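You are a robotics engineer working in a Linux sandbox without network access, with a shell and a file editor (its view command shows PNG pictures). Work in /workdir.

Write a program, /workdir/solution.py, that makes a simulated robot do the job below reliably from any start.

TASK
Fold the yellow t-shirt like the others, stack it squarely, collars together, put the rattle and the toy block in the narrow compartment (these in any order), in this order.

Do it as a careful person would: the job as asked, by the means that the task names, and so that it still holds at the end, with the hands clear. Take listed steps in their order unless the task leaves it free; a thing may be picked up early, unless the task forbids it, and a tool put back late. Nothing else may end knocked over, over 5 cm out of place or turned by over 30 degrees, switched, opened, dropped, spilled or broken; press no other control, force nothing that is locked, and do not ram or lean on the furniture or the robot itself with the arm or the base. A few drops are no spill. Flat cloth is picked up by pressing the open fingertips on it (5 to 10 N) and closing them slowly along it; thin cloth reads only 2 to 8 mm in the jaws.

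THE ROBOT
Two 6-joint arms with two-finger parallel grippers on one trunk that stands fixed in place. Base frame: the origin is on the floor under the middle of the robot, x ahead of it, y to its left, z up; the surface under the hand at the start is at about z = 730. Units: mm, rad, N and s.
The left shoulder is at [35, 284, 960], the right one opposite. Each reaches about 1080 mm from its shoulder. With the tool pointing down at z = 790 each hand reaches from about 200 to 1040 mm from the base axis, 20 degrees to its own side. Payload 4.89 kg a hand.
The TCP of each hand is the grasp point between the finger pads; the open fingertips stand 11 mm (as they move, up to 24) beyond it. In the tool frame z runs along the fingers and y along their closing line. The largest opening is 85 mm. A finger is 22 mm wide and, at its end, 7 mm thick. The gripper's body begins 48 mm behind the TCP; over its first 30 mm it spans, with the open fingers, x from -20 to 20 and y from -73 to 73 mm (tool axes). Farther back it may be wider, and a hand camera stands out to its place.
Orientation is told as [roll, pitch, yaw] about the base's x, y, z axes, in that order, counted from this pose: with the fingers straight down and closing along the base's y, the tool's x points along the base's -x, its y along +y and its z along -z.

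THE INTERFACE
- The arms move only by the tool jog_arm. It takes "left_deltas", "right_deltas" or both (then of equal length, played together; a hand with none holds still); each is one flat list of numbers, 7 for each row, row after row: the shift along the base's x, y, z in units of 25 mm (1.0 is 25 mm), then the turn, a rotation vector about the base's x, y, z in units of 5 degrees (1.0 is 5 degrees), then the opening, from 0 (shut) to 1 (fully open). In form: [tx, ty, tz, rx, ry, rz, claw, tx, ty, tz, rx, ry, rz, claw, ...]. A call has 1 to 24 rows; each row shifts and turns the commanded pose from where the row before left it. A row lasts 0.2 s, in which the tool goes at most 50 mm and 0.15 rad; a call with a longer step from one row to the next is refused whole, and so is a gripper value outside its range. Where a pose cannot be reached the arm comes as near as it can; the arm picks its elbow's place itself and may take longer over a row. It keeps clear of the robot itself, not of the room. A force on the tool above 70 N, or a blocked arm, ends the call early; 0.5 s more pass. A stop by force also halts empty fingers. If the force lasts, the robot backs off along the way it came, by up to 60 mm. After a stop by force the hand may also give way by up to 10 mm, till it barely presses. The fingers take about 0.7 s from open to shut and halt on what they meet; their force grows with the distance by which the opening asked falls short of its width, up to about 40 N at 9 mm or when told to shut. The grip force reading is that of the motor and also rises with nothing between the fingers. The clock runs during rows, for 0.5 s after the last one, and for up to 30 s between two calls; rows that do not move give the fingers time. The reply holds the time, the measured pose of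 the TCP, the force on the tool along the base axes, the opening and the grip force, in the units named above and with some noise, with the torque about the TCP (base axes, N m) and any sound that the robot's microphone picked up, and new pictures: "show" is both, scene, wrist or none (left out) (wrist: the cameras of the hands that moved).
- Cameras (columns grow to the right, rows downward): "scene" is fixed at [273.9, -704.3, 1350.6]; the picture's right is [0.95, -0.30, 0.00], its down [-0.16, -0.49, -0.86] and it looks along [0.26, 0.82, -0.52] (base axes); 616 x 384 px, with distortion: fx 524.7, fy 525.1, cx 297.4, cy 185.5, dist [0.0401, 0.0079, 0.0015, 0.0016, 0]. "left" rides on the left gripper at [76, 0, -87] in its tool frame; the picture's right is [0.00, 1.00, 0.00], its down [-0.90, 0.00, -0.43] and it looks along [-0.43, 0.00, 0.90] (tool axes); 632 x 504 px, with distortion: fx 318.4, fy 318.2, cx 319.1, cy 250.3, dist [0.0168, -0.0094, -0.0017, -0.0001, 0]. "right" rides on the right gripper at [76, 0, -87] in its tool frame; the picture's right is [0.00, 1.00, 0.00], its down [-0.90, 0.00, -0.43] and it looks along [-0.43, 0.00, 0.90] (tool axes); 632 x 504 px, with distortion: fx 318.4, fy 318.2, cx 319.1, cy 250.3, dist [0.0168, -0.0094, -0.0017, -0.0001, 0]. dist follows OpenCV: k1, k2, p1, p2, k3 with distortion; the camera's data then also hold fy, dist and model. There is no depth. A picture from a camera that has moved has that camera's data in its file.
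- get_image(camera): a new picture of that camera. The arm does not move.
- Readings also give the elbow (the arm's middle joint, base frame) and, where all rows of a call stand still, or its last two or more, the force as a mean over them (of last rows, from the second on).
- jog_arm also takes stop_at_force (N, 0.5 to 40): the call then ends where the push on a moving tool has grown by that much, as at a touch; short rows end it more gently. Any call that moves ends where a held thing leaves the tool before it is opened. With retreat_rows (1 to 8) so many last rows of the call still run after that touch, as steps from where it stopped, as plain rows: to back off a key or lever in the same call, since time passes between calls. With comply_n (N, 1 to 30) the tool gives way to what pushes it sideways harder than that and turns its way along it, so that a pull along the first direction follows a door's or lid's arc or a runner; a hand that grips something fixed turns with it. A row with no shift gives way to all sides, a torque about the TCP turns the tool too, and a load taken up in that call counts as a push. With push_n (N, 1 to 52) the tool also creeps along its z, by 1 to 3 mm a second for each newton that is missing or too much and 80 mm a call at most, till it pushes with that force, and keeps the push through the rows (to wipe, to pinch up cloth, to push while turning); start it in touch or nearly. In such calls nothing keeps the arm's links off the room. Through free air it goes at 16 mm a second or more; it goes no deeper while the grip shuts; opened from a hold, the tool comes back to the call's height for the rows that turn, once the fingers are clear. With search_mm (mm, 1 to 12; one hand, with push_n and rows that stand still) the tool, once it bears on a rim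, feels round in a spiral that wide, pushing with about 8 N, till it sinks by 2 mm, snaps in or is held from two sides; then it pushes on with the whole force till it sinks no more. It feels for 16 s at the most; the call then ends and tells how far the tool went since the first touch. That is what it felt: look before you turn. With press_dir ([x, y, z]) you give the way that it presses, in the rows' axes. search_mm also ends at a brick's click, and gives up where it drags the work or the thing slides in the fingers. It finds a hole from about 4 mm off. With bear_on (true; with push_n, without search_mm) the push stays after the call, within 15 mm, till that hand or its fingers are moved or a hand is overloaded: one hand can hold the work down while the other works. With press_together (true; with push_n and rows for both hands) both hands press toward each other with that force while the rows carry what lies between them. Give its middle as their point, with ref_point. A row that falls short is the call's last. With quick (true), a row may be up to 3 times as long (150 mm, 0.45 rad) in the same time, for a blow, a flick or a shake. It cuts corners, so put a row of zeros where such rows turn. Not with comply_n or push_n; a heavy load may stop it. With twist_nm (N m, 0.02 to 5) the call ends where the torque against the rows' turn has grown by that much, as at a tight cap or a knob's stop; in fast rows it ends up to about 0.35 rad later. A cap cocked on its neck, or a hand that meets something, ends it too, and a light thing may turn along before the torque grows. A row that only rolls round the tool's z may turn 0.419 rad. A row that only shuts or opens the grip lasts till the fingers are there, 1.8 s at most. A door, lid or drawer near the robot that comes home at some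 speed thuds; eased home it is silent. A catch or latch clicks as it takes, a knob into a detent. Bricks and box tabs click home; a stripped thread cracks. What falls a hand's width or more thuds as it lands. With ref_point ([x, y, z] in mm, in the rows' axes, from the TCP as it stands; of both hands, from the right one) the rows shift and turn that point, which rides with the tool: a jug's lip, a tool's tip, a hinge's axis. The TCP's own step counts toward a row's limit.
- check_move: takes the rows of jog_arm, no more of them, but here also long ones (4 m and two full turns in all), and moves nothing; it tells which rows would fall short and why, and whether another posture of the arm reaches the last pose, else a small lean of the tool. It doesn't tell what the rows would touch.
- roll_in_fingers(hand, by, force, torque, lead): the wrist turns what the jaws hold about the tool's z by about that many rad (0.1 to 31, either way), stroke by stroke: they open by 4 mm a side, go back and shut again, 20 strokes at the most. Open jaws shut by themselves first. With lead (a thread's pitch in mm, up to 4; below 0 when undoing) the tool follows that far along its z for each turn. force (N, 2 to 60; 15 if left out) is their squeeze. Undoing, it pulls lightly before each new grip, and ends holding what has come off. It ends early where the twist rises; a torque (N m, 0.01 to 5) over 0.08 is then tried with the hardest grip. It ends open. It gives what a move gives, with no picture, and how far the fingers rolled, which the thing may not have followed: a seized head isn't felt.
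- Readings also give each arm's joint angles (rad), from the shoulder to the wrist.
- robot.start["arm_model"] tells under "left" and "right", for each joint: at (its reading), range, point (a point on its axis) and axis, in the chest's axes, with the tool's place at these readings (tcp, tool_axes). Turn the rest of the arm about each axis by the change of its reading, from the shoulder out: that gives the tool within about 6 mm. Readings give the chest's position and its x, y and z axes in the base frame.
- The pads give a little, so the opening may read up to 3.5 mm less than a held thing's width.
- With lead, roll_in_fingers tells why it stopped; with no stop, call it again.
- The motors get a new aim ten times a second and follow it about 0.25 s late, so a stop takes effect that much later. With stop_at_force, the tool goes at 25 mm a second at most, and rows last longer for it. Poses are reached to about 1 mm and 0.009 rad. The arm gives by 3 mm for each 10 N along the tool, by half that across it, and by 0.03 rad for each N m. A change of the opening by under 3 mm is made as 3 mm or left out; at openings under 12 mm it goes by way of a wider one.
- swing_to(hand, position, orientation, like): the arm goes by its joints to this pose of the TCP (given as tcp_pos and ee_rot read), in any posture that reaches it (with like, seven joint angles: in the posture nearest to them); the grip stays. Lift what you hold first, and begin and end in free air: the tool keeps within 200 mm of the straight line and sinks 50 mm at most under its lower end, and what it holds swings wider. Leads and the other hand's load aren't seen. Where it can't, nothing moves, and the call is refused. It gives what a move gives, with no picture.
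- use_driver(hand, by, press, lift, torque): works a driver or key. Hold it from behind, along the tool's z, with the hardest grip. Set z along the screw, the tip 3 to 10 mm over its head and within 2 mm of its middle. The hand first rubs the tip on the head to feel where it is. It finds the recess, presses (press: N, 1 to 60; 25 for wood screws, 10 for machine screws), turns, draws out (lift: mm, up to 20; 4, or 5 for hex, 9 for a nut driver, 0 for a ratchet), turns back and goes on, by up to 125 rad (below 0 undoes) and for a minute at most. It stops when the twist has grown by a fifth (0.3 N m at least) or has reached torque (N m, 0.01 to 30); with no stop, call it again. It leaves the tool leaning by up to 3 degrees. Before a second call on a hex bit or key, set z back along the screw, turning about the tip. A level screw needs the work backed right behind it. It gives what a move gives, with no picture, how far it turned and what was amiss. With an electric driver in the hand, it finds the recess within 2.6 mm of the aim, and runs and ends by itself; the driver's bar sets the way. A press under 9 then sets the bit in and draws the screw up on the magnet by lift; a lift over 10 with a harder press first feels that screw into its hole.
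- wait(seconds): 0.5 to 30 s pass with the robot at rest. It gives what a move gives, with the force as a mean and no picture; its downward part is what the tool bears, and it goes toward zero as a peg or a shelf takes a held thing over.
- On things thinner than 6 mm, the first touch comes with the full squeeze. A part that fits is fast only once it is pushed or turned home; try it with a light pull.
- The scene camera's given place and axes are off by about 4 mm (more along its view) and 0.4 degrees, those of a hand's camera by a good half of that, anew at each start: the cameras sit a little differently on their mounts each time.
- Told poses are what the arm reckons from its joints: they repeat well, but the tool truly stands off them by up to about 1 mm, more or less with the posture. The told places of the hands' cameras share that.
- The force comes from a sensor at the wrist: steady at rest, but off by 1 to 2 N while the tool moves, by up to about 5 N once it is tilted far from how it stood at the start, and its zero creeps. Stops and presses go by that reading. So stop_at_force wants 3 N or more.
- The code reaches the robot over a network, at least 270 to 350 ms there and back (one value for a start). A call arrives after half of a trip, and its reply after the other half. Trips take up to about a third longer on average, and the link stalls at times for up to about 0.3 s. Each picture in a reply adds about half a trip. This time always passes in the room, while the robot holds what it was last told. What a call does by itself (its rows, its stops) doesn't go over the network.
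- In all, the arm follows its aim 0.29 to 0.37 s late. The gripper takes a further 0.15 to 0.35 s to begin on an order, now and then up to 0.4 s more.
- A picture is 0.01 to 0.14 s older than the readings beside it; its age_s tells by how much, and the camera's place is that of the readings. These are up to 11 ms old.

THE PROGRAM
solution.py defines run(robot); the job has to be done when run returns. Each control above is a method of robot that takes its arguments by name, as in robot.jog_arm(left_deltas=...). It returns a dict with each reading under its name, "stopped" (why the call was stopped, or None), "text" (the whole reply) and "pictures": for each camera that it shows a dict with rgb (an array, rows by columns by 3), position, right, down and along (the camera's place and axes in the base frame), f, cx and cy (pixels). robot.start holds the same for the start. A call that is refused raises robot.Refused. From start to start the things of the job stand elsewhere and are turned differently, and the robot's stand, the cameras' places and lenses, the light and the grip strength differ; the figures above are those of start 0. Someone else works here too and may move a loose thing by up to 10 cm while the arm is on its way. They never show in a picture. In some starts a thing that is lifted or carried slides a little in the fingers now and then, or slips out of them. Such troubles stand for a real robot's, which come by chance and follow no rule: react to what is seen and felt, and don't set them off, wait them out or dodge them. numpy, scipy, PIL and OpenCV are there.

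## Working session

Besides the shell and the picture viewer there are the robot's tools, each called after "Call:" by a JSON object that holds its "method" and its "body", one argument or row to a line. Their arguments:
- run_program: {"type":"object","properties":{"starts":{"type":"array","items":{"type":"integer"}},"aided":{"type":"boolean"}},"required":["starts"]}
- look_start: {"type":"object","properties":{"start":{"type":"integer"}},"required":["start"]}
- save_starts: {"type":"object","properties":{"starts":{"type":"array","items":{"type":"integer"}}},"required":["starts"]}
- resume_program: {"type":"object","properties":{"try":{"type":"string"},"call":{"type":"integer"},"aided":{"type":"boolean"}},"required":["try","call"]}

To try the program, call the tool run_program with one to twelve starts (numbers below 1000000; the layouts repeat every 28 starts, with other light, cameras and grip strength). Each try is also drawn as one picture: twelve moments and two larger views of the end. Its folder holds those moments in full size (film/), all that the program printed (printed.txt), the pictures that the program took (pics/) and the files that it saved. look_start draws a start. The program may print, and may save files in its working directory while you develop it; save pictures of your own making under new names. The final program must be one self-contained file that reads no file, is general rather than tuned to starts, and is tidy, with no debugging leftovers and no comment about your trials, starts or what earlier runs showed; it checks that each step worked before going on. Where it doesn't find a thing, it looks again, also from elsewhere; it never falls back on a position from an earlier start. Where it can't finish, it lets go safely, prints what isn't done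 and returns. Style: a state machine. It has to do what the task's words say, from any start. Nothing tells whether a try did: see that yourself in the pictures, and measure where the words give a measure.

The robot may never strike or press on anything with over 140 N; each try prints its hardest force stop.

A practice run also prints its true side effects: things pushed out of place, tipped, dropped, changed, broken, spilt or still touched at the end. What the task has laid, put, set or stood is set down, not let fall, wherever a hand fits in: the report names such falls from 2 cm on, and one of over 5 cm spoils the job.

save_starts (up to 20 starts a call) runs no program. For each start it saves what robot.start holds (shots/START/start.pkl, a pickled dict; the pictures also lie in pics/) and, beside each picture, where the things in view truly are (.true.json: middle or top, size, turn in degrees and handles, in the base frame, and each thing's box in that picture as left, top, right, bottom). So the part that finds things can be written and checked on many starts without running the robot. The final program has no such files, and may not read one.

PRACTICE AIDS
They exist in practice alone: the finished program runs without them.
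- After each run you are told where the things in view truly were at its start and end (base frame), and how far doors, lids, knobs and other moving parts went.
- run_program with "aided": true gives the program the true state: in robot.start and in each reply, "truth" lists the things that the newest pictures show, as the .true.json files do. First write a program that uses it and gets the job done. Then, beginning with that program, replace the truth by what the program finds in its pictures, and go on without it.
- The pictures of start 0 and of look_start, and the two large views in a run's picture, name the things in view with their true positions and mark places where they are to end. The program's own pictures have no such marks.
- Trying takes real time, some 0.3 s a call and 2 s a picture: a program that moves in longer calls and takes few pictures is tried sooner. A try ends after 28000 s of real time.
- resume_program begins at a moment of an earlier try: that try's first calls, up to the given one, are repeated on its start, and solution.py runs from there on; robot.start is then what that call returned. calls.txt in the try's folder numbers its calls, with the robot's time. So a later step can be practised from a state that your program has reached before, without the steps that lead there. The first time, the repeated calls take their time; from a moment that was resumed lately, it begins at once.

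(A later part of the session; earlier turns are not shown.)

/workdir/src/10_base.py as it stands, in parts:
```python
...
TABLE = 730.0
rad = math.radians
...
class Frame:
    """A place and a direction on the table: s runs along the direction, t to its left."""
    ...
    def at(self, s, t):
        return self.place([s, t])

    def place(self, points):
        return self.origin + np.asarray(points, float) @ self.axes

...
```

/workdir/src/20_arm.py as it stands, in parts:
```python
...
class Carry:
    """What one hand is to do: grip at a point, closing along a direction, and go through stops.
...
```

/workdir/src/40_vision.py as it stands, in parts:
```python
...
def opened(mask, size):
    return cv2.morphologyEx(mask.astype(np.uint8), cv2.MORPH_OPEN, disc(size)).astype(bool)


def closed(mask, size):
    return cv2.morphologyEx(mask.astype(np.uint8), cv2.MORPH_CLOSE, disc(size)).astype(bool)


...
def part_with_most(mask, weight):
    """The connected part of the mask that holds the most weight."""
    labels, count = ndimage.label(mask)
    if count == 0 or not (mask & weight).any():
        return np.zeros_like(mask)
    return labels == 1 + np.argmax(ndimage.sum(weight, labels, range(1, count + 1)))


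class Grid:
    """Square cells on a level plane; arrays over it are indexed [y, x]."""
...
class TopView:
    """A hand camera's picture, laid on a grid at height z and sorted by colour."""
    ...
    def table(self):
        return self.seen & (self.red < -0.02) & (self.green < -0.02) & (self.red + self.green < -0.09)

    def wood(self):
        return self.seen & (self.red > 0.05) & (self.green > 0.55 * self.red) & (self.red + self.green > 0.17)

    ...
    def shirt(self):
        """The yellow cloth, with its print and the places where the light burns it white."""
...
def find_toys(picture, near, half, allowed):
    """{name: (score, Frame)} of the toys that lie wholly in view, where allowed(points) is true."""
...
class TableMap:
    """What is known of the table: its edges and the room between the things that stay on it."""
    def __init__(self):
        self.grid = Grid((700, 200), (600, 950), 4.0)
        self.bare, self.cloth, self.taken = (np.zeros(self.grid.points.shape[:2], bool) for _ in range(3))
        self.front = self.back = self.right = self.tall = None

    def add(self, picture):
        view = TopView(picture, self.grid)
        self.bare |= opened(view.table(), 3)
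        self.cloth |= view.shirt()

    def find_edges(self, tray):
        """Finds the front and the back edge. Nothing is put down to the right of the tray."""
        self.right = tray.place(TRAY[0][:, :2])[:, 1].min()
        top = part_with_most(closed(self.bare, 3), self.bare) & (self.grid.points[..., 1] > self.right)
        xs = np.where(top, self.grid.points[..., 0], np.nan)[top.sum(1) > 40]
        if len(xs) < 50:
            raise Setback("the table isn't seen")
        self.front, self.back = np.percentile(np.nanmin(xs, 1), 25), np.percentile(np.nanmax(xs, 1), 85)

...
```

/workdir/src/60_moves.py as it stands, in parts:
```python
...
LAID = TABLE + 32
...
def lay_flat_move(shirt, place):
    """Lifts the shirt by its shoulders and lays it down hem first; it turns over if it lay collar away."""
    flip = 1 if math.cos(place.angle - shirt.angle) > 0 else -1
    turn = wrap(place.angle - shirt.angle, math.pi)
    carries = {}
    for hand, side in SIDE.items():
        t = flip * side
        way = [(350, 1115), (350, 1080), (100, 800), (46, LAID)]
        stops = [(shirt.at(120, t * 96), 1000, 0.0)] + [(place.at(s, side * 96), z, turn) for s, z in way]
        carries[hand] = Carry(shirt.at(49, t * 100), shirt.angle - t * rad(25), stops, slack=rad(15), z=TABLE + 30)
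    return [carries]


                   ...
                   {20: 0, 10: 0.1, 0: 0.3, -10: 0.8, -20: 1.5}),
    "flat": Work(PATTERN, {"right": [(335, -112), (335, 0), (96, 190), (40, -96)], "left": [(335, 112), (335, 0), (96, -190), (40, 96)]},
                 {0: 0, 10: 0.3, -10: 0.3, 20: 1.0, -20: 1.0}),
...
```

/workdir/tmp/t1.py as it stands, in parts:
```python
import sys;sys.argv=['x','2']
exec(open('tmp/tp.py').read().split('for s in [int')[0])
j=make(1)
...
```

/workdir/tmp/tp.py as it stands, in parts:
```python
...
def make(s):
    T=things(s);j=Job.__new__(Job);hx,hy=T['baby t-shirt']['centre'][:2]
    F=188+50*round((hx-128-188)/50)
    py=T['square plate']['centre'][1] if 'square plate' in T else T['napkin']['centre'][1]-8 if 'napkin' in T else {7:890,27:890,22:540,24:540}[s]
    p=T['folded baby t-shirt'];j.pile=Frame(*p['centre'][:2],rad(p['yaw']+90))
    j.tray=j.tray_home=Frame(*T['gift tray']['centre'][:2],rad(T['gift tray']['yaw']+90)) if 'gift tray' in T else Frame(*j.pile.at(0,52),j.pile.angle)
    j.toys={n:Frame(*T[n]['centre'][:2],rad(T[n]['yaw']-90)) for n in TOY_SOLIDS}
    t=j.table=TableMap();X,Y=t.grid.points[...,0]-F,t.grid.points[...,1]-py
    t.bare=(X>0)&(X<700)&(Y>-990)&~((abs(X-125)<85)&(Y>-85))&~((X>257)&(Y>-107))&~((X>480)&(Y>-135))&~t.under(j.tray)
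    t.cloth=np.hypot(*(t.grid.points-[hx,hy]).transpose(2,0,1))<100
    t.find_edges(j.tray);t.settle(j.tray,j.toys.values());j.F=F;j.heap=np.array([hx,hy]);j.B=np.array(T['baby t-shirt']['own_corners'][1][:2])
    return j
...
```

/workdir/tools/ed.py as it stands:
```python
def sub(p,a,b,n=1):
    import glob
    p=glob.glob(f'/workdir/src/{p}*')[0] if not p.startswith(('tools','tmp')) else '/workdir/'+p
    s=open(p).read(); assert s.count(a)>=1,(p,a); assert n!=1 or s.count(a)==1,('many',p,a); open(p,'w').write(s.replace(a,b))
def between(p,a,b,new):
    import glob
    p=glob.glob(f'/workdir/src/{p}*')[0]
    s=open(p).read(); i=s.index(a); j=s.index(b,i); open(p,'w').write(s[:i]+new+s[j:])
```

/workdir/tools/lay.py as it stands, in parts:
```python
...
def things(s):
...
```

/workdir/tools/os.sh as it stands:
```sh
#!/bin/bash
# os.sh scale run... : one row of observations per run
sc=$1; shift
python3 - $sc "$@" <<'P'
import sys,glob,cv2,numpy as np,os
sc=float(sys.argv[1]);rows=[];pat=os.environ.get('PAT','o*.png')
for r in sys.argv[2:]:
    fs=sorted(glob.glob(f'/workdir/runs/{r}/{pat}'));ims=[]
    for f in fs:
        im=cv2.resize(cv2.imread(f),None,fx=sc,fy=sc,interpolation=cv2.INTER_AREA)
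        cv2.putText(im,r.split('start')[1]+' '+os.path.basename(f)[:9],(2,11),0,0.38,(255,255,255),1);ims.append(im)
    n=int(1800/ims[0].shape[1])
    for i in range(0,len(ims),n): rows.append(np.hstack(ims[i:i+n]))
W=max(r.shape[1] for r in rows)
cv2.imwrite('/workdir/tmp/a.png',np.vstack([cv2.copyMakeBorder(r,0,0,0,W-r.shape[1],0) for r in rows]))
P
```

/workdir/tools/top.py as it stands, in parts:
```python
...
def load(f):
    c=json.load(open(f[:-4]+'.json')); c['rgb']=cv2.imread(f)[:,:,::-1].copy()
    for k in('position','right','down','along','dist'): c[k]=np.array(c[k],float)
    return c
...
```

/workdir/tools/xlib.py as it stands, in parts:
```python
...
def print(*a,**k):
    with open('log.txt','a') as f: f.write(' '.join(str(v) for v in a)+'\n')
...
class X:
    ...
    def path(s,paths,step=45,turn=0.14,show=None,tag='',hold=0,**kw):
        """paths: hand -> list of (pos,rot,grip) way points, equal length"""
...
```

```bash
cd /workdir && for r in 027_start0 027_start14 027_start24 027_start8 027_start15; do echo "#### $r"; grep -v "plan \|carry \|pinch " runs/$r/log.txt | cut -c1-330 | head -24; done
```

```text
#### 027_start0
== SURVEY call 0 t=0 real 0
    truth [420.0, -149.0, 753.0] top 800.0 open 0.25 corners [[481.0, -241.0, 738.0], [477.0, -84.0, 732.0], [356.0, -85.0, 738.0], [321.0, -191.0, 733.0]]
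    tray F(699 -198 -8) pile F(694 -250 -6) toys {'rattle': F(727 197 278), 'toy block': F(596 211 82)} edges [ 276. 1060. -374.] None
== MAKE_ROOM call 12 t=21 real 22
    tray F(819 -198 0) pile F(822 -250 3) toys {'rattle': F(727 197 278), 'toy block': F(596 211 82)} edges [ 276. 1060. -374.] {'trail': F(408 -2 0), 'spread': F(552 -62 10), 'flat': F(312 -2 0)}
== INSPECT call 19 t=42 real 40
    outline [ 420. -149.] area 24768 pic 6
    shoulders  (11.0 F(498 -119 -149))
== HANG call 22 t=51 real 46
== SPREAD call 28 t=75 real 126
    truth [419.0, 2.0, 740.0] top 762.0 open 0.48 corners [[423.0, -216.0, 748.0], [450.0, -186.0, 739.0], [516.0, 170.0, 737.0], [328.0, 140.0, 748.0]]
    outline [421.  15.] area 48404 pic 8
== INSPECT call 39 t=101 real 245
    truth [466.0, -81.0, 736.0] top 757.0 open 0.73 corners [[325.0, -220.0, 737.0], [594.0, -250.0, 740.0], [529.0, 128.0, 732.0], [365.0, 48.0, 735.0]]
    outline [450. -79.] area 72896 pic 9
    shoulders  (3.9 F(336 10 -30))
    shows_print  False
    whole  (43.2 F(276 -86 -8))
    truth [474.0, -7.0, 734.0] top 761.0 open 0.89 corners [[365.0, -137.0, 738.0], [641.0, -137.0, 747.0], [648.0, 109.0, 742.0], [370.0, 116.0, 754.0]]
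    outline [481. -12.] area 90515 pic 10
    shoulders  (3.6 F(300 0 -2))
    whole  (3.2 F(303 -0 -3))
VAR 1 0 fit 3.6 3.2 tips [53, 29] area 90515
    truth [475.0, 7.0, 736.0] top 765.0 open 0.87 corners [[371.0, -135.0, 747.0], [659.0, -103.0, 744.0], [632.0, 141.0, 739.0], [351.0, 116.0, 746.0]]
#### 027_start14
== SURVEY call 0 t=0 real 0
    truth [364.0, -167.0, 753.0] top 800.0 open 0.25 corners [[401.0, -271.0, 738.0], [435.0, -117.0, 732.0], [317.0, -89.0, 738.0], [258.0, -184.0, 733.0]]
    tray F(638 -151 10) pile F(649 -202 13) toys {'rattle': F(711 124 286), 'toy block': F(658 234 19)} edges [ 100. 1048. -330.] None
== MAKE_ROOM call 14 t=25 real 27
    tray F(758 -151 0) pile F(760 -203 3) toys {'rattle': F(711 124 286), 'toy block': F(658 234 19)} edges [ 100. 1048. -330.] {'trail': F(376 -6 0), 'spread': F(460 30 0), 'flat': F(244 -18 0)}
== INSPECT call 21 t=48 real 50
    outline [ 362. -166.] area 24124 pic 7
    shoulders  (11.5 F(443 -155 -163))
== HANG call 24 t=54 real 56
== SPREAD call 30 t=80 real 138
    truth [383.0, 5.0, 741.0] top 762.0 open 0.5 corners [[386.0, -217.0, 758.0], [408.0, -196.0, 742.0], [474.0, 179.0, 736.0], [294.0, 144.0, 745.0]]
    outline [387.  17.] area 49824 pic 8
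== INSPECT call 39 t=104 real 250
    truth [373.0, 27.0, 736.0] top 757.0 open 0.73 corners [[469.0, -167.0, 732.0], [470.0, 224.0, 732.0], [295.0, 170.0, 738.0], [218.0, -91.0, 724.0]]
    outline [361.  34.] area 72911 pic 9
    shoulders  (5.9 F(218 58 -19))
== HANG call 42 t=110 real 256
== SPREAD call 48 t=138 real 341
    truth [362.0, -7.0, 740.0] top 761.0 open 0.59 corners [[388.0, -217.0, 749.0], [473.0, -117.0, 737.0], [436.0, 168.0, 732.0], [253.0, 134.0, 740.0]]
    outline [367.  -2.] area 60064 pic 10
== INSPECT call 57 t=162 real 445
    truth [376.0, 35.0, 736.0] top 756.0 open 0.72 corners [[468.0, -158.0, 739.0], [485.0, 222.0, 744.0], [307.0, 179.0, 745.0], [216.0, -77.0, 726.0]]
    outline [364.  41.] area 72317 pic 11
    shoulders  (6.7 F(223 72 -22))
#### 027_start24
== SURVEY call 0 t=0 real 0
    truth [405.0, -134.0, 753.0] top 800.0 open 0.25 corners [[442.0, -238.0, 738.0], [477.0, -85.0, 732.0], [359.0, -56.0, 738.0], [299.0, -151.0, 733.0]]
    tray F(662 -187 2) pile F(665 -238 4) toys {'toy block': F(913 68 15), 'rattle': F(906 -41 259)} edges [ 100.  980. -351.] None
== MAKE_ROOM call 17 t=33 real 31
    tray F(662 -187 2) pile F(665 -238 4) toys {'toy block': F(913 68 15), 'rattle': F(906 -41 259)} edges [ 100.  980. -351.] {'trail': F(424 57 0), 'spread': F(460 -87 0), 'flat': F(316 141 0)}
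== INSPECT call 17 t=33 real 32
    outline [ 406. -133.] area 24410 pic 8
    shoulders  (11.6 F(488 -124 -164))
== HANG call 19 t=36 real 35
== SPREAD call 25 t=58 real 104
    truth [433.0, 57.0, 740.0] top 762.0 open 0.49 corners [[439.0, -157.0, 751.0], [468.0, -130.0, 742.0], [526.0, 229.0, 736.0], [342.0, 194.0, 749.0]]
    outline [434.  71.] area 49556 pic 9
== INSPECT call 34 t=82 real 217
    truth [378.0, -91.0, 732.0] top 758.0 open 0.68 corners [[274.0, -214.0, 729.0], [466.0, -286.0, 732.0], [477.0, 99.0, 738.0], [297.0, 54.0, 734.0]]
    outline [382. -77.] area 63371 pic 10
    shoulders  (5.9 F(330 77 -56))
== HANG call 37 t=89 real 226
  !! Missed the cloth was missed | line 1248
== INSPECT call 42 t=102 real 254
    truth [374.0, -94.0, 730.0] top 757.0 open 0.66 corners [[272.0, -216.0, 714.0], [462.0, -287.0, 732.0], [467.0, 102.0, 733.0], [292.0, 50.0, 733.0]]
    outline [381. -80.] area 61974 pic 11
    shoulders  (7.0 F(327 73 -55))
== HANG call 44 t=108 real 259
stopped (dev)
#### 027_start8
== SURVEY call 0 t=0 real 0
    truth [479.0, -191.0, 753.0] top 800.0 open 0.25 corners [[532.0, -287.0, 738.0], [541.0, -130.0, 732.0], [420.0, -121.0, 738.0], [376.0, -225.0, 733.0]]
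    tray F(745 -226 -11) pile F(736 -277 -9) toys {'rattle': F(786 45 249), 'toy block': F(692 120 7)} edges [ 316. 1036. -407.] None
== MAKE_ROOM call 12 t=23 real 24
    tray F(745 -226 -11) pile F(736 -277 -9) toys {'rattle': F(786 45 249), 'toy block': F(784 174 6)} edges [ 316. 1036. -407.] {'trail': F(448 1 0), 'spread': F(592 97 0), 'flat': F(340 121 0)}
== INSPECT call 21 t=46 real 42
    outline [ 479. -194.] area 25418 pic 7
    shoulders  (10.3 F(471 -272 79))
== HANG call 24 t=55 real 48
== SPREAD call 30 t=77 real 118
    truth [452.0, 7.0, 740.0] top 763.0 open 0.5 corners [[461.0, -211.0, 746.0], [490.0, -180.0, 741.0], [534.0, 182.0, 736.0], [351.0, 142.0, 749.0]]
    outline [453.  13.] area 50236 pic 8
== INSPECT call 39 t=101 real 219
    truth [505.0, 98.0, 736.0] top 758.0 open 0.73 corners [[597.0, -97.0, 735.0], [609.0, 286.0, 739.0], [430.0, 244.0, 736.0], [341.0, -13.0, 733.0]]
    outline [488.  99.] area 74907 pic 9
    shoulders  (4.6 F(394 211 -43))
    shows_print  False
    whole  (42.0 F(320 128 -20))
    truth [504.0, 127.0, 735.0] top 763.0 open 0.91 corners [[441.0, -75.0, 739.0], [684.0, 14.0, 743.0], [667.0, 261.0, 734.0], [387.0, 252.0, 742.0]]
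    outline [506. 118.] area 94068 pic 10
    shoulders  (3.0 F(327 121 1))
    whole  (3.3 F(331 124 1))
VAR 3 0 fit 3.0 3.3 tips [44, -6] area 94068
    truth [506.0, 128.0, 734.0] top 757.0 open 0.95 corners [[436.0, -75.0, 739.0], [685.0, 7.0, 741.0], [674.0, 259.0, 738.0], [406.0, 286.0, 741.0]]
#### 027_start15
== SURVEY call 0 t=0 real 0
    truth [402.0, -219.0, 753.0] top 800.0 open 0.25 corners [[436.0, -323.0, 738.0], [475.0, -170.0, 732.0], [358.0, -139.0, 738.0], [296.0, -233.0, 733.0]]
    tray F(660 -192 3) pile F(663 -242 5) toys {'rattle': F(667 194 223), 'toy block': F(712 74 23)} edges [ 288.  988. -358.] None
== MAKE_ROOM call 12 t=24 real 24
    tray F(810 -192 0) pile F(811 -242 2) toys {'rattle': F(667 194 223), 'toy block': F(712 74 23)} edges [ 288.  988. -358.] {'trail': F(420 2 0), 'spread': F(552 -58 10), 'flat': F(312 -118 0)}
== INSPECT call 19 t=46 real 47
    outline [ 399. -223.] area 25020 pic 6
    shoulders  (10.5 F(379 -299 70))
== HANG call 22 t=53 real 53
== SPREAD call 28 t=79 real 136
    truth [426.0, 8.0, 741.0] top 763.0 open 0.47 corners [[428.0, -208.0, 744.0], [459.0, -180.0, 743.0], [518.0, 176.0, 736.0], [336.0, 145.0, 756.0]]
    outline [430.  18.] area 47574 pic 7
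== INSPECT call 37 t=105 real 253
    truth [461.0, -78.0, 736.0] top 759.0 open 0.71 corners [[322.0, -218.0, 736.0], [595.0, -246.0, 735.0], [531.0, 129.0, 738.0], [361.0, 49.0, 732.0]]
    outline [446. -79.] area 69462 pic 8
    shoulders  (3.3 F(335 7 -29))
    shows_print  False
    whole  (44.5 F(268 -99 -5))
    truth [478.0, -123.0, 734.0] top 750.0 open 0.97 corners [[651.0, -254.0, 744.0], [655.0, -9.0, 744.0], [411.0, 83.0, 736.0], [392.0, -323.0, 737.0]]
    outline [ 481. -126.] area 96221 pic 9
    shoulders  (2.5 F(307 -115 -3))
    whole  (2.0 F(309 -116 -3))
VAR 4 0 fit 2.5 2.0 tips [-6, -8] area 96221
    truth [474.0, -121.0, 735.0] top 758.0 open 0.93 corners [[639.0, -254.0, 738.0], [648.0, -3.0, 741.0], [389.0, 65.0, 734.0], [392.0, -314.0, 740.0]]
```

```bash
cd /workdir && PAT='o0[0-2]*.png' tools/os.sh 0.7 027_start0 027_start14 027_start24 027_start8 027_start15; cat runs/025_start11/log.txt | cut -c1-260
```

```text
== SURVEY call 0 t=0 real 0
    tray F(672 -182 6) pile F(677 -231 8) toys {'rattle': F(755 88 283), 'toy block': F(819 152 91)} edges [ 232.  986. -353.] None
== MAKE_ROOM call 12 t=24 real 22
    tray F(672 -182 6) pile F(677 -231 8) toys {'rattle': F(755 88 283), 'toy block': F(819 152 91)} edges [ 232.  986. -353.] {'trail': F(364 -5 0), 'spread': F(568 199 -20), 'flat': F(268 139 0)}
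== INSPECT call 12 t=24 real 23
    outline [368. -69.] area 24289 pic 6
    shoulders  (11.4 F(450 -61 -166))
== HANG call 15 t=32 real 29
    pinch right[407 -159 758 y125 l0] w4.8
    carry right[364 194 1197 y132 l0] w4.4
    carry right[364 -206 771 y132 l0] w4.4
== SPREAD call 21 t=59 real 111
    outline [378.  13.] area 44732 pic 7
    pinch left[456 153 756 y-34 l0] w4.0
    carry left[629 368 759 y-20 l0] w2.4 right[506 28 762 y-20 l0] w4.4
== INSPECT call 30 t=89 real 231
    outline [484. 225.] area 66276 pic 8
    shoulders  (3.5 F(415 339 -54))
    shows_print  False
    whole  (47.2 F(391 363 -64))
== LAY_FLAT call 33 t=95 real 237
    plan left [525 359 760 y11 l0] [564 299 1000 y11 l0] [618 235 1115 y65 l0] [618 235 1080 y65 l0] [368 235 800 y65 l0] [314 235 762 y65 l0]
    plan right [363 239 760 y61 l10] [408 184 1000 y61 l10] [619 41 1115 y115 l10] [619 41 1080 y115 l10] [369 41 800 y115 l10] [315 41 762 y115 l10]
    pinch left[525 358 756 y11 l0] w2.4 right[364 240 757 y61 l10] w2.4
    carry left[618 234 1113 y65 l0] w2.4 right[618 41 1113 y115 l10] w2.4
    carry left[314 234 762 y65 l0] w2.4 right[315 42 761 y115 l10] w2.4
== INSPECT call 41 t=120 real 308
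    outline [437. 135.] area 92878 pic 9
    shoulders  (3.4 F(261 146 -1))
    shows_print  False
    whole  (3.4 F(263 142 -2))
== FOLD_SIDES call 44 t=128 real 315
    plan left [594 16 760 y-2 l0] [594 21 778 y-2 l0] [595 35 794 y-2 l0] [595 53 802 y-2 l0] [596 71 798 y-2 l0] [596 85 785 y-2 l0] [596 90 766 y-2 l0]
    plan right [363 -44 760 y-2 l0] [364 -40 764 y-2 l0] [366 30 835 y-2 l0] [367 59 844 y-2 l0] [368 87 839 y-2 l0] [370 157 778 y-2 l0] [370 161 770 y-2 l0]
    pinch left[594 16 756 y-2 l0] w5.5 right[364 -44 756 y-2 l0] w2.4
    carry left[596 90 764 y-2 l0] w3.3 right[370 161 767 y-2 l0] w2.4
    outline [442. 164.] area 71068 pic 10
== FOLD_SIDES call 54 t=157 real 397
    plan left [351 301 760 y-2 l0] [350 298 762 y-2 l0] [349 250 820 y-2 l0] [348 230 827 y-2 l0] [348 211 824 y-2 l0] [346 163 776 y-2 l0] [346 160 770 y-2 l0]
    plan right [599 231 760 y-2 l0] [599 228 778 y-2 l0] [599 221 794 y-2 l0] [598 210 802 y-2 l0] [598 199 798 y-2 l0] [598 191 785 y-2 l0] [597 189 766 y-2 l0]
    pinch left[351 301 756 y-1 l0] w2.9 right[600 231 756 y-2 l1] w3.5
    carry left[346 160 768 y-2 l0] w2.9 right[596 188 764 y-2 l0] w3.5
    outline [448. 145.] area 53287 pic 11
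== FOLD_HALF call 64 t=189 real 476
    squared  (F(443 145 -1) 347.6 163.7)
    plan left [603 202 761 y-91 l0] [597 202 767 y-91 l0] [497 203 869 y-91 l0] [456 203 881 y-91 l0] [415 204 874 y-91 l0] [315 205 786 y-91 l0] [310 205 775 y-91 l0]
    plan right [607 84 761 y89 l10] [601 85 767 y89 l10] [497 86 869 y89 l10] [455 86 881 y89 l10] [412 86 874 y89 l10] [309 88 786 y89 l10] [302 88 775 y89 l10]
    pinch left[603 201 756 y-91 l0] w2.9 right[606 86 759 y89 l10] w7.3
    carry left[310 206 773 y-91 l0] w2.9 right[302 87 772 y89 l10] w3.3
== STACK call 71 t=215 real 570
    outline [365. 146.] area 26910 pic 12
    squared  (F(365 147 -1) 167.4 169.1)
    plan left [435 205 764 y-91 l0] [435 205 790 y-91 l0] [350 206 900 y-91 l0] [330 206 990 y-91 l0] [752 -161 985 y-82 l6] [752 -161 942 y-82 l6] [673 -172 877 y-82 l0] [620 -180 829 y-82 l0] [601 -182 812 y-82 l0]
    plan right [435 87 764 y89 l0] [435 87 790 y89 l0] [350 88 900 y89 l0] [330 88 990 y89 l0] [768 -278 985 y98 l0] [768 -278 942 y98 l0] [689 -289 877 y98 l0] [637 -297 829 y98 l0] [618 -299 812 y98 l0]
    pinch left[434 205 762 y-91 l0] w7.9 right[435 87 762 y89 l0] w7.7
    carry left[331 207 988 y-90 l0] w7.7 right[330 88 987 y89 l0] w7.3
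    carry left[752 -161 986 y-82 l6] w7.7 right[768 -278 985 y98 l0] w7.3
    carry left[602 -183 813 y-82 l0] w7.7 right[619 -300 813 y98 l0] w7.3
    tray F(671 -180 5) pile F(677 -231 8) toys {'rattle': F(755 88 283), 'toy block': F(819 152 91)} edges [ 232.  986. -353.] {'trail': F(364 -5 0), 'spread': F(568 199 -20), 'flat': F(268 139 0)}
== CHECK_STACK call 87 t=261 real 726
    outline [ 668. -227.] area 24831 pic 14
    squared  (F(669 -226 188) 161.9 172.8)
== RETURN_TRAY call 90 t=270 real 733
== PUT_TOYS call 90 t=270 real 733
    carry left[595 -77 803 y-85 l0] w40.0
== PUT_TOYS call 102 t=298 real 759
    carry left[735 -65 803 y5 l0] w35.6
== PUT_TOYS call 113 t=324 real 780
end call 114 t=329 real 783
```

View /workdir/tmp/a.png

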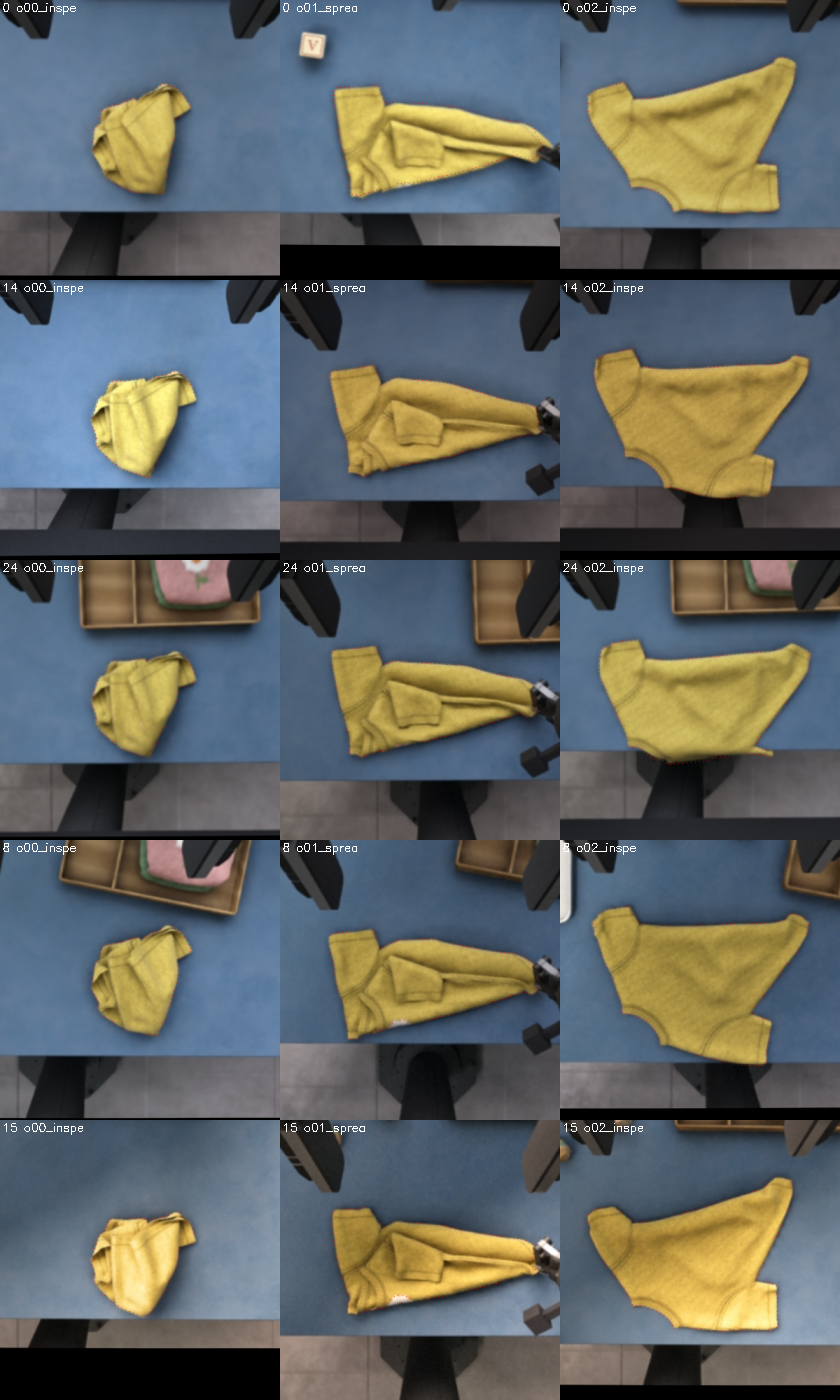

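```bash
cd /workdir && ls runs/027_start14/pics | head -20; ls shots | wc -l; cat > tmp/pl.py <<'E'
import glob,json,cv2,numpy as np,os
exec(''.join(open(f).read() for f in sorted(glob.glob('/workdir/src/[1-7]0_*.py'))))
def loadpic(f):
    j=json.load(open(f[:-4]+'.json'));p={k:(np.array(v) if isinstance(v,list) else v) for k,v in j.items()}
    p['rgb']=cv2.imread(f)[:,:,::-1].copy();return p
def pics(run): return [f for f in sorted(glob.glob(f'/workdir/runs/{run}/pics/*.png')) if 'scene' not in f]
E
cat runs/027_start14/pics/$(ls runs/027_start14/pics | grep json | head -1)
python3 - <<'E'
exec(open('/workdir/tmp/pl.py').read())
rows=[]
for r in ('027_start14','027_start24','027_start0'):
    ims=[]
    for f in pics(r)[:6]:
        ims.append(cv2.resize(cv2.imread(f),None,fx=.47,fy=.47,interpolation=cv2.INTER_AREA))
    rows.append(np.hstack(ims))
cv2.imwrite('/workdir/tmp/a.png',np.vstack(rows))
E
```

```text
000_left.json
000_left.png
000_right.json
000_right.png
000_scene.json
000_scene.png
004_right.json
004_right.png
006_right.json
006_right.png
008_right.json
008_right.png
013_left.json
013_left.png
015_left.json
015_left.png
018_left.json
018_left.png
032_right.json
032_right.png
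34
{"position": [490.4, 234.2, 1098.2], "right": [-0.0021, 1.0, -0.0013], "down": [0.9017, 0.0024, 0.4325], "along": [0.4325, -0.0003, -0.9017], "f": 318.4, "cx": 319.1, "cy": 250.3, "fy": 318.2, "dist": [0.0168, -0.0094, -0.0017, -0.0001, 0], "model": "radial", "age_s": 0.025}
```

View /workdir/tmp/a.png

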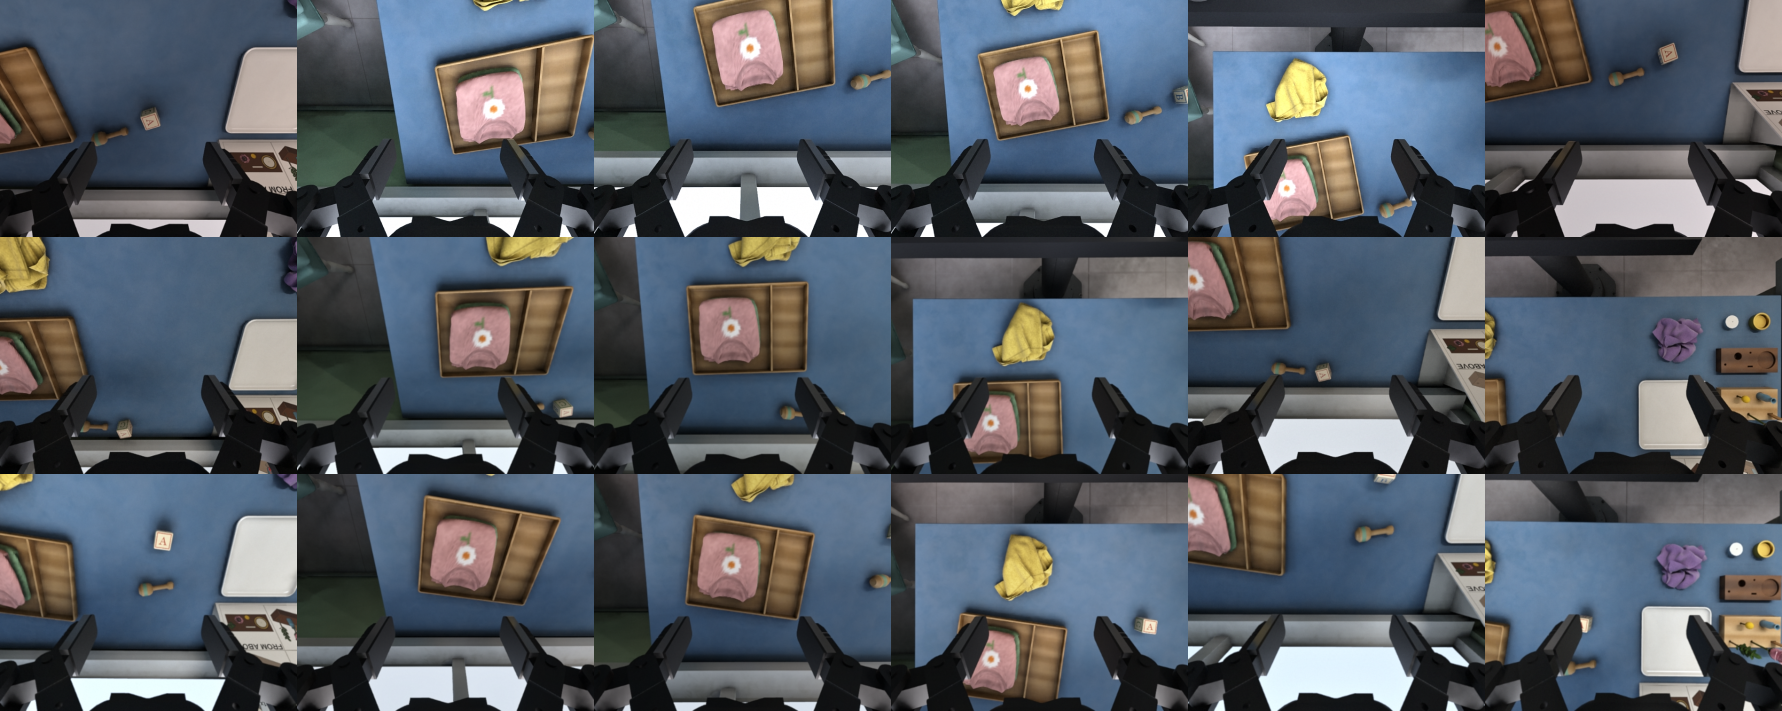

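```bash
cd /workdir && cat tools/lay.py | head -30; cat > tmp/te.py <<'E'
import sys;sys.path.insert(0,'/workdir/tools')
from lay import *
exec(open('/workdir/tmp/pl.py').read())
for r in sorted(os.listdir('/workdir/runs')):
    if r<'020' or not os.path.exists(f'/workdir/runs/{r}/pics/000_left.png'): continue
    s=int(r.split('start')[1])%28;hx=things(s)['baby t-shirt']['centre'][0];F=188+50*round((hx-128-188)/50)
    g=Grid((700,200),(600,950),4.0);o=[]
    for f in pics(r)[:8]:
        v=TopView(loadpic(f),g);b=-(v.red+v.green);X=g.points[...,0];Y=g.points[...,1]
        t=v.table();on=t&(X>F+10)&(X<F+690)&(Y>-330)&(Y<400);off=opened(t,3)&((X<F-10)|(X>F+710))&(Y>-330)
        o.append('%.2f/%.2f|%s'%(np.median(b[on]),np.percentile(b[on],2),'%d:%.2f'%(off.sum(),np.percentile(b[off],95)) if off.sum()>50 else '-'))
    print(r,F,*o)
E
python3 tmp/te.py
```

```text
import json,glob,numpy as np
def things(s):
    T={}
    for f in glob.glob(f'/workdir/shots/{s}/pics/000_*.true.json'):
        for t in json.load(open(f))['things']:
            k=t['name']
            if k=='folded baby t-shirt' and t['centre'][2]<755: k='lower'
            T[k]=t
    return T
020_start1 488 0.32/0.28|244:0.35 0.41/0.32|-
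021_start19 488 0.36/0.29|- 0.39/0.28|- 0.38/0.28|-
021_start27 288 0.27/0.19|79:0.13 0.29/0.22|- 0.29/0.22|-
022_start19 488 0.36/0.29|- 0.39/0.28|- 0.38/0.28|-
022_start27 288 0.27/0.19|79:0.13 0.29/0.22|- 0.29/0.22|-
023_start19 488 0.36/0.29|- 0.39/0.28|- 0.38/0.28|- 0.38/0.10|- 0.37/0.26|- 0.37/0.11|- 0.38/0.27|-
023_start27 288 0.27/0.19|79:0.13 0.29/0.22|- 0.29/0.22|- 0.33/0.16|- 0.28/0.22|-
024_start17 188 0.40/0.28|- 0.43/0.31|- 0.36/0.29|- 0.31/0.27|339:0.15 0.43/0.30|- 0.30/0.25|327:0.24 0.43/0.30|66:0.18
024_start19 488 0.36/0.29|- 0.39/0.28|- 0.38/0.31|- 0.37/0.29|- 0.38/0.31|846:0.18 0.36/0.29|443:0.19 0.38/0.27|- 0.39/0.28|-
024_start7 288 0.37/0.26|- 0.43/0.10|3800:0.20 0.38/0.29|- 0.37/0.28|- 0.41/0.28|- 0.37/0.31|- 0.42/0.27|-
025_start11 238 0.36/0.30|564:0.14 0.38/0.31|1678:0.18 0.39/0.33|884:0.15 0.36/0.33|1368:0.18 0.39/0.31|74:0.12 0.32/0.27|- 0.38/0.30|- 0.37/0.33|1005:0.18
025_start2 288 0.39/0.20|- 0.37/0.22|- 0.39/0.21|- 0.40/0.22|- 0.42/0.22|- 0.27/0.20|- 0.44/0.31|- 0.28/0.11|-
025_start4 388 0.35/0.29|- 0.41/0.28|- 0.39/0.27|- 0.39/0.30|979:0.21 0.35/0.25|- 0.38/0.30|595:0.18 0.36/0.26|- 0.40/0.32|775:0.21
025_start9 238 0.48/0.38|1600:0.12 0.42/0.24|- 0.45/0.37|- 0.43/0.29|- 0.33/0.27|127:0.31 0.44/0.38|132:0.19 0.40/0.32|1188:0.30 0.48/0.22|2166:0.16
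027_start0 288 0.41/0.35|250:0.15 0.43/0.32|59:0.21 0.38/0.31|- 0.34/0.30|154:0.32 0.44/0.25|6331:0.12 0.38/0.34|917:0.26 0.44/0.34|773:0.29 0.34/0.30|82:0.23
027_start14 238 0.36/0.31|- 0.45/0.33|1557:0.16 0.46/0.38|1662:0.13 0.44/0.36|1322:0.12 0.41/0.38|3257:0.21 0.38/0.33|- 0.34/0.30|- 0.38/0.33|-
027_start15 288 0.30/0.23|- 0.30/0.18|- 0.29/0.18|- 0.25/0.19|- 0.32/0.24|- 0.29/0.22|- 0.32/0.21|- 0.27/0.20|-
027_start24 288 0.38/0.31|- 0.41/0.30|- 0.40/0.35|- 0.38/0.34|2838:0.19 0.40/0.31|- 0.38/0.35|710:0.20 0.40/0.31|- 0.39/0.32|-
027_start8 338 0.39/0.33|58:0.13 0.41/0.33|- 0.39/0.35|- 0.38/0.35|1062:0.23 0.40/0.33|- 0.39/0.35|236:0.29 0.40/0.34|81:0.38 0.40/0.34|-
```

```bash
cd /workdir && python3 - <<'E'
import sys;sys.path.insert(0,'tools')
from ed import *
sub('40','''    def wood(self):''','''    def clear_table(self):
        """The table without the doubtful shades of blue, which a window or the robot may have too."""
        table, blue = self.table(), -self.red - self.green
        if not table.any():
            return table
        return table & (blue > 0.6 * np.median(blue[table])) & (self.bright > 0.45 * np.median(self.bright[table]))

    def wood(self):''')
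sub('40','''        self.bare, self.cloth, self.taken = (np.zeros(self.grid.points.shape[:2], bool) for _ in range(3))''',
'''        self.bare, self.top, self.cloth, self.taken = (np.zeros(self.grid.points.shape[:2], bool) for _ in range(4))''')
sub('40','''        self.bare |= opened(view.table(), 3)
''','''        self.bare |= opened(view.table(), 3)
        self.top |= opened(view.clear_table(), 5)
''')
sub('40','''        top = part_with_most(closed(self.bare, 3), self.bare) & (self.grid.points[..., 1] > self.right)''',
'''        top = part_with_most(self.top, self.top) & (self.grid.points[..., 1] > self.right)''')
between('60','''        way = [(350, 1115), (350, 1080), (100, 800)''','''    return [carries]''','''        way = [(350, 1115), (350, 1080), (113, 800), (59, LAID)]
        stops = [(shirt.at(120, t * 121), 1000, 0.0)] + [(place.at(s, side * 121), z, turn) for s, z in way]
        carries[hand] = Carry(shirt.at(62, t * 125), shirt.angle - t * rad(25), stops, slack=rad(15), z=TABLE + 30)
''')
sub('60','(96, 190), (40, -96)]','(96, 190), (59, -121)]');sub('60','(96, -190), (40, 96)]','(96, -190), (59, 121)]')
sub('tmp/tp.py',"t.cloth=np.hypot","t.top=t.bare;t.cloth=np.hypot")
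E
cat > tmp/te.py <<'E'
import sys;sys.path.insert(0,'/workdir/tools')
from lay import *
exec(open('/workdir/tmp/pl.py').read())
for r in sorted(os.listdir('/workdir/runs')):
    if r<'024' or not os.path.exists(f'/workdir/runs/{r}/pics/000_left.png'): continue
    s=int(r.split('start')[1])%28;T=things(s);hx=T['baby t-shirt']['centre'][0];F=188+50*round((hx-128-188)/50)
    t=TableMap()
    for f in pics(r)[:7]: t.add(loadpic(f))
    t.find_edges(Frame(700,-200,0));print(r,F,t.front-F,t.back-F-700)
E
python3 tmp/te.py; grep -n -B6 -A6 "Missed" runs/025_start9/log.txt | cut -c1-300; tail -30 runs/025_start9/calls.txt | cut -c1-200; ls runs/025_start9 runs/025_start9/pics | tr '\n' ' '
```

```text
024_start17 188 -4.0 -28.0
024_start19 488 -4.0 -20.0
024_start7 288 -4.0 -24.0
025_start11 238 -2.0 -34.0
025_start2 288 -4.0 -32.0
025_start4 388 -4.0 -20.0
025_start9 238 -2.0 -30.0
027_start0 288 -4.0 -16.0
027_start14 238 -2.0 -18.0
027_start15 288 0.0 -8.0
027_start24 288 -4.0 -20.0
027_start8 338 -6.0 -14.0
61-    tray F(660 -322 -3) pile F(659 -375 -1) toys {'rattle': F(826 -80 236), 'toy block': F(606 66 21)} edges [ 232. 1088. -489.] {'trail': F(364 3 0), 'spread': F(580 -225 -20), 'flat': F(268 -153 0)}
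62-== CHECK_STACK call 103 t=299 real 725
63-    outline [ 644. -372.] area 24876 pic 16
64-    squared  (F(648 -372 180) 174.6 157.4)
65-== RETURN_TRAY call 106 t=308 real 733
66-== PUT_TOYS call 106 t=308 real 733
67:  !! Missed the toy block was missed | line 1200
68-== PUT_TOYS call 117 t=340 real 755
69-    carry right[600 -210 803 y-2 l0] w40.1
70-== PUT_TOYS call 130 t=374 real 783
71-    carry right[687 -213 802 y-3 l0] w35.4
72-== PUT_TOYS call 141 t=398 real 803
73-end call 142 t=401 real 805
113 330.8 s jog_arm
114 333.6 s jog_arm
115 335.7 s jog_arm
116 338.0 s jog_arm
117 339.6 s jog_arm
118 343.4 s jog_arm
119 347.8 s jog_arm
120 348.1 s get_image
121 352.9 s jog_arm
122 357.5 s jog_arm
123 357.8 s get_image
124 359.4 s jog_arm
125 362.1 s jog_arm
126 364.7 s jog_arm
127 368.0 s jog_arm
128 370.9 s jog_arm
129 372.8 s jog_arm
130 374.4 s jog_arm
131 376.7 s jog_arm
132 377.0 s get_image
133 380.3 s jog_arm
134 380.6 s get_image
135 382.8 s jog_arm
136 385.5 s jog_arm
137 387.7 s jog_arm
138 391.6 s jog_arm
139 394.5 s jog_arm
140 396.4 s jog_arm
141 397.9 s jog_arm
142 400.9 s jog_arm
runs/025_start9: calls.txt film film.png log.txt o00_inspect.png o01_spread.png o02_inspect.png o03_inspect.png o04_fold_sides.png o05_fold_sides.png o06_stack.png o07_check_stack.png pics printed.txt s000_SURVEY.bin s014_MAKE_ROOM.bin s021_INSPECT.bin s024_HANG.bin s030_SPREAD.bin s039_INSPECT.bin s042_LAY_FLAT.bin s050_INSPECT.bin s053_FOLD_SIDES.bin s063_FOLD_SIDES.bin s073_FOLD_HALF.bin s080_STACK.bin s103_CHECK_STACK.bin s106_PUT_TOYS.bin s106_RETURN_TRAY.bin s117_PUT_TOYS.bin s130_PUT_TOYS.bin s141_PUT_TOYS.bin solution.py  runs/025_start9/pics: 000_left.json 000_left.png 000_right.json 000_right.png 000_scene.json 000_scene.png 004_right.json 004_right.png 006_right.json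 006_right.png 009_right.json 009_right.png 011_right.json 011_right.png 015_left.json 015_left.png 018_left.json 018_left.png 031_right.json 031_right.png 042_left.json 042_left.png 057_right.json 057_right.png 072_right.json 072_right.png 085_right.json 085_right.png 098_right.json 098_right.png 110_right.json 110_right.png 113_right.json 113_right.png 123_right.json 123_right.png 137_right.json 137_right.png 141_left.json 141_left.png 144_right.json 144_right.png 153_left.json 153_left.png 157_right.json 157_right.png 167_right.json 167_right.png 169_right.json 169_right.png 
```

```bash
cd /workdir && python3 - <<'E'
import sys;sys.path.insert(0,'tools')
from ed import *
sub('40','np.percentile(np.nanmax(xs, 1), 85)','np.percentile(np.nanmax(xs, 1), 85) + 15')
exec(open('/workdir/tmp/pl.py').read())
fs=pics('025_start9')[-6:]
ims=[cv2.resize(cv2.imread(f),None,fx=.7,fy=.7,interpolation=cv2.INTER_AREA) for f in fs]
cv2.imwrite('/workdir/tmp/a.png',np.vstack([np.hstack(ims[:3]),np.hstack(ims[3:])]))
for f in fs:
    p=loadpic(f);print(f[-13:],p['position'],{k:(round(v[0],2),v[1].origin.round(),round(math.degrees(v[1].angle))) for k,v in find_toys(p,(650,50),300,lambda q:q[...,1]>-140).items()})
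E
sed -n 105,120p runs/025_start9/calls.txt
```

```text
/141_left.png [ 637.2   66.5 1060.4] {'toy block': (np.float64(0.86), array([605.,  65.]), 22)}
144_right.png [534.7  36.6 937.7] {'toy block': (np.float64(0.83), array([604.,  66.]), 21)}
/153_left.png [ 632.8   66.4 1060. ] {'toy block': (np.float64(0.9), array([656.,  64.]), 25)}
157_right.png [586.3  34.2 938.7] {'toy block': (np.float64(0.83), array([656.,  67.]), 24)}
167_right.png [ 738.   -79.7 1037.4] {'rattle': (np.float64(0.7), array([827., -80.]), 236)}
169_right.png [ 767.7 -162.9  938.1] {'rattle': (np.float64(0.77), array([827., -80.]), 236)}
105 308.4 s jog_arm
106 308.8 s get_image
107 312.5 s jog_arm
108 317.5 s jog_arm
109 317.9 s get_image
110 323.6 s jog_arm
111 328.2 s jog_arm
112 328.6 s get_image
113 330.8 s jog_arm
114 333.6 s jog_arm
115 335.7 s jog_arm
116 338.0 s jog_arm
117 339.6 s jog_arm
118 343.4 s jog_arm
119 347.8 s jog_arm
120 348.1 s get_image
```

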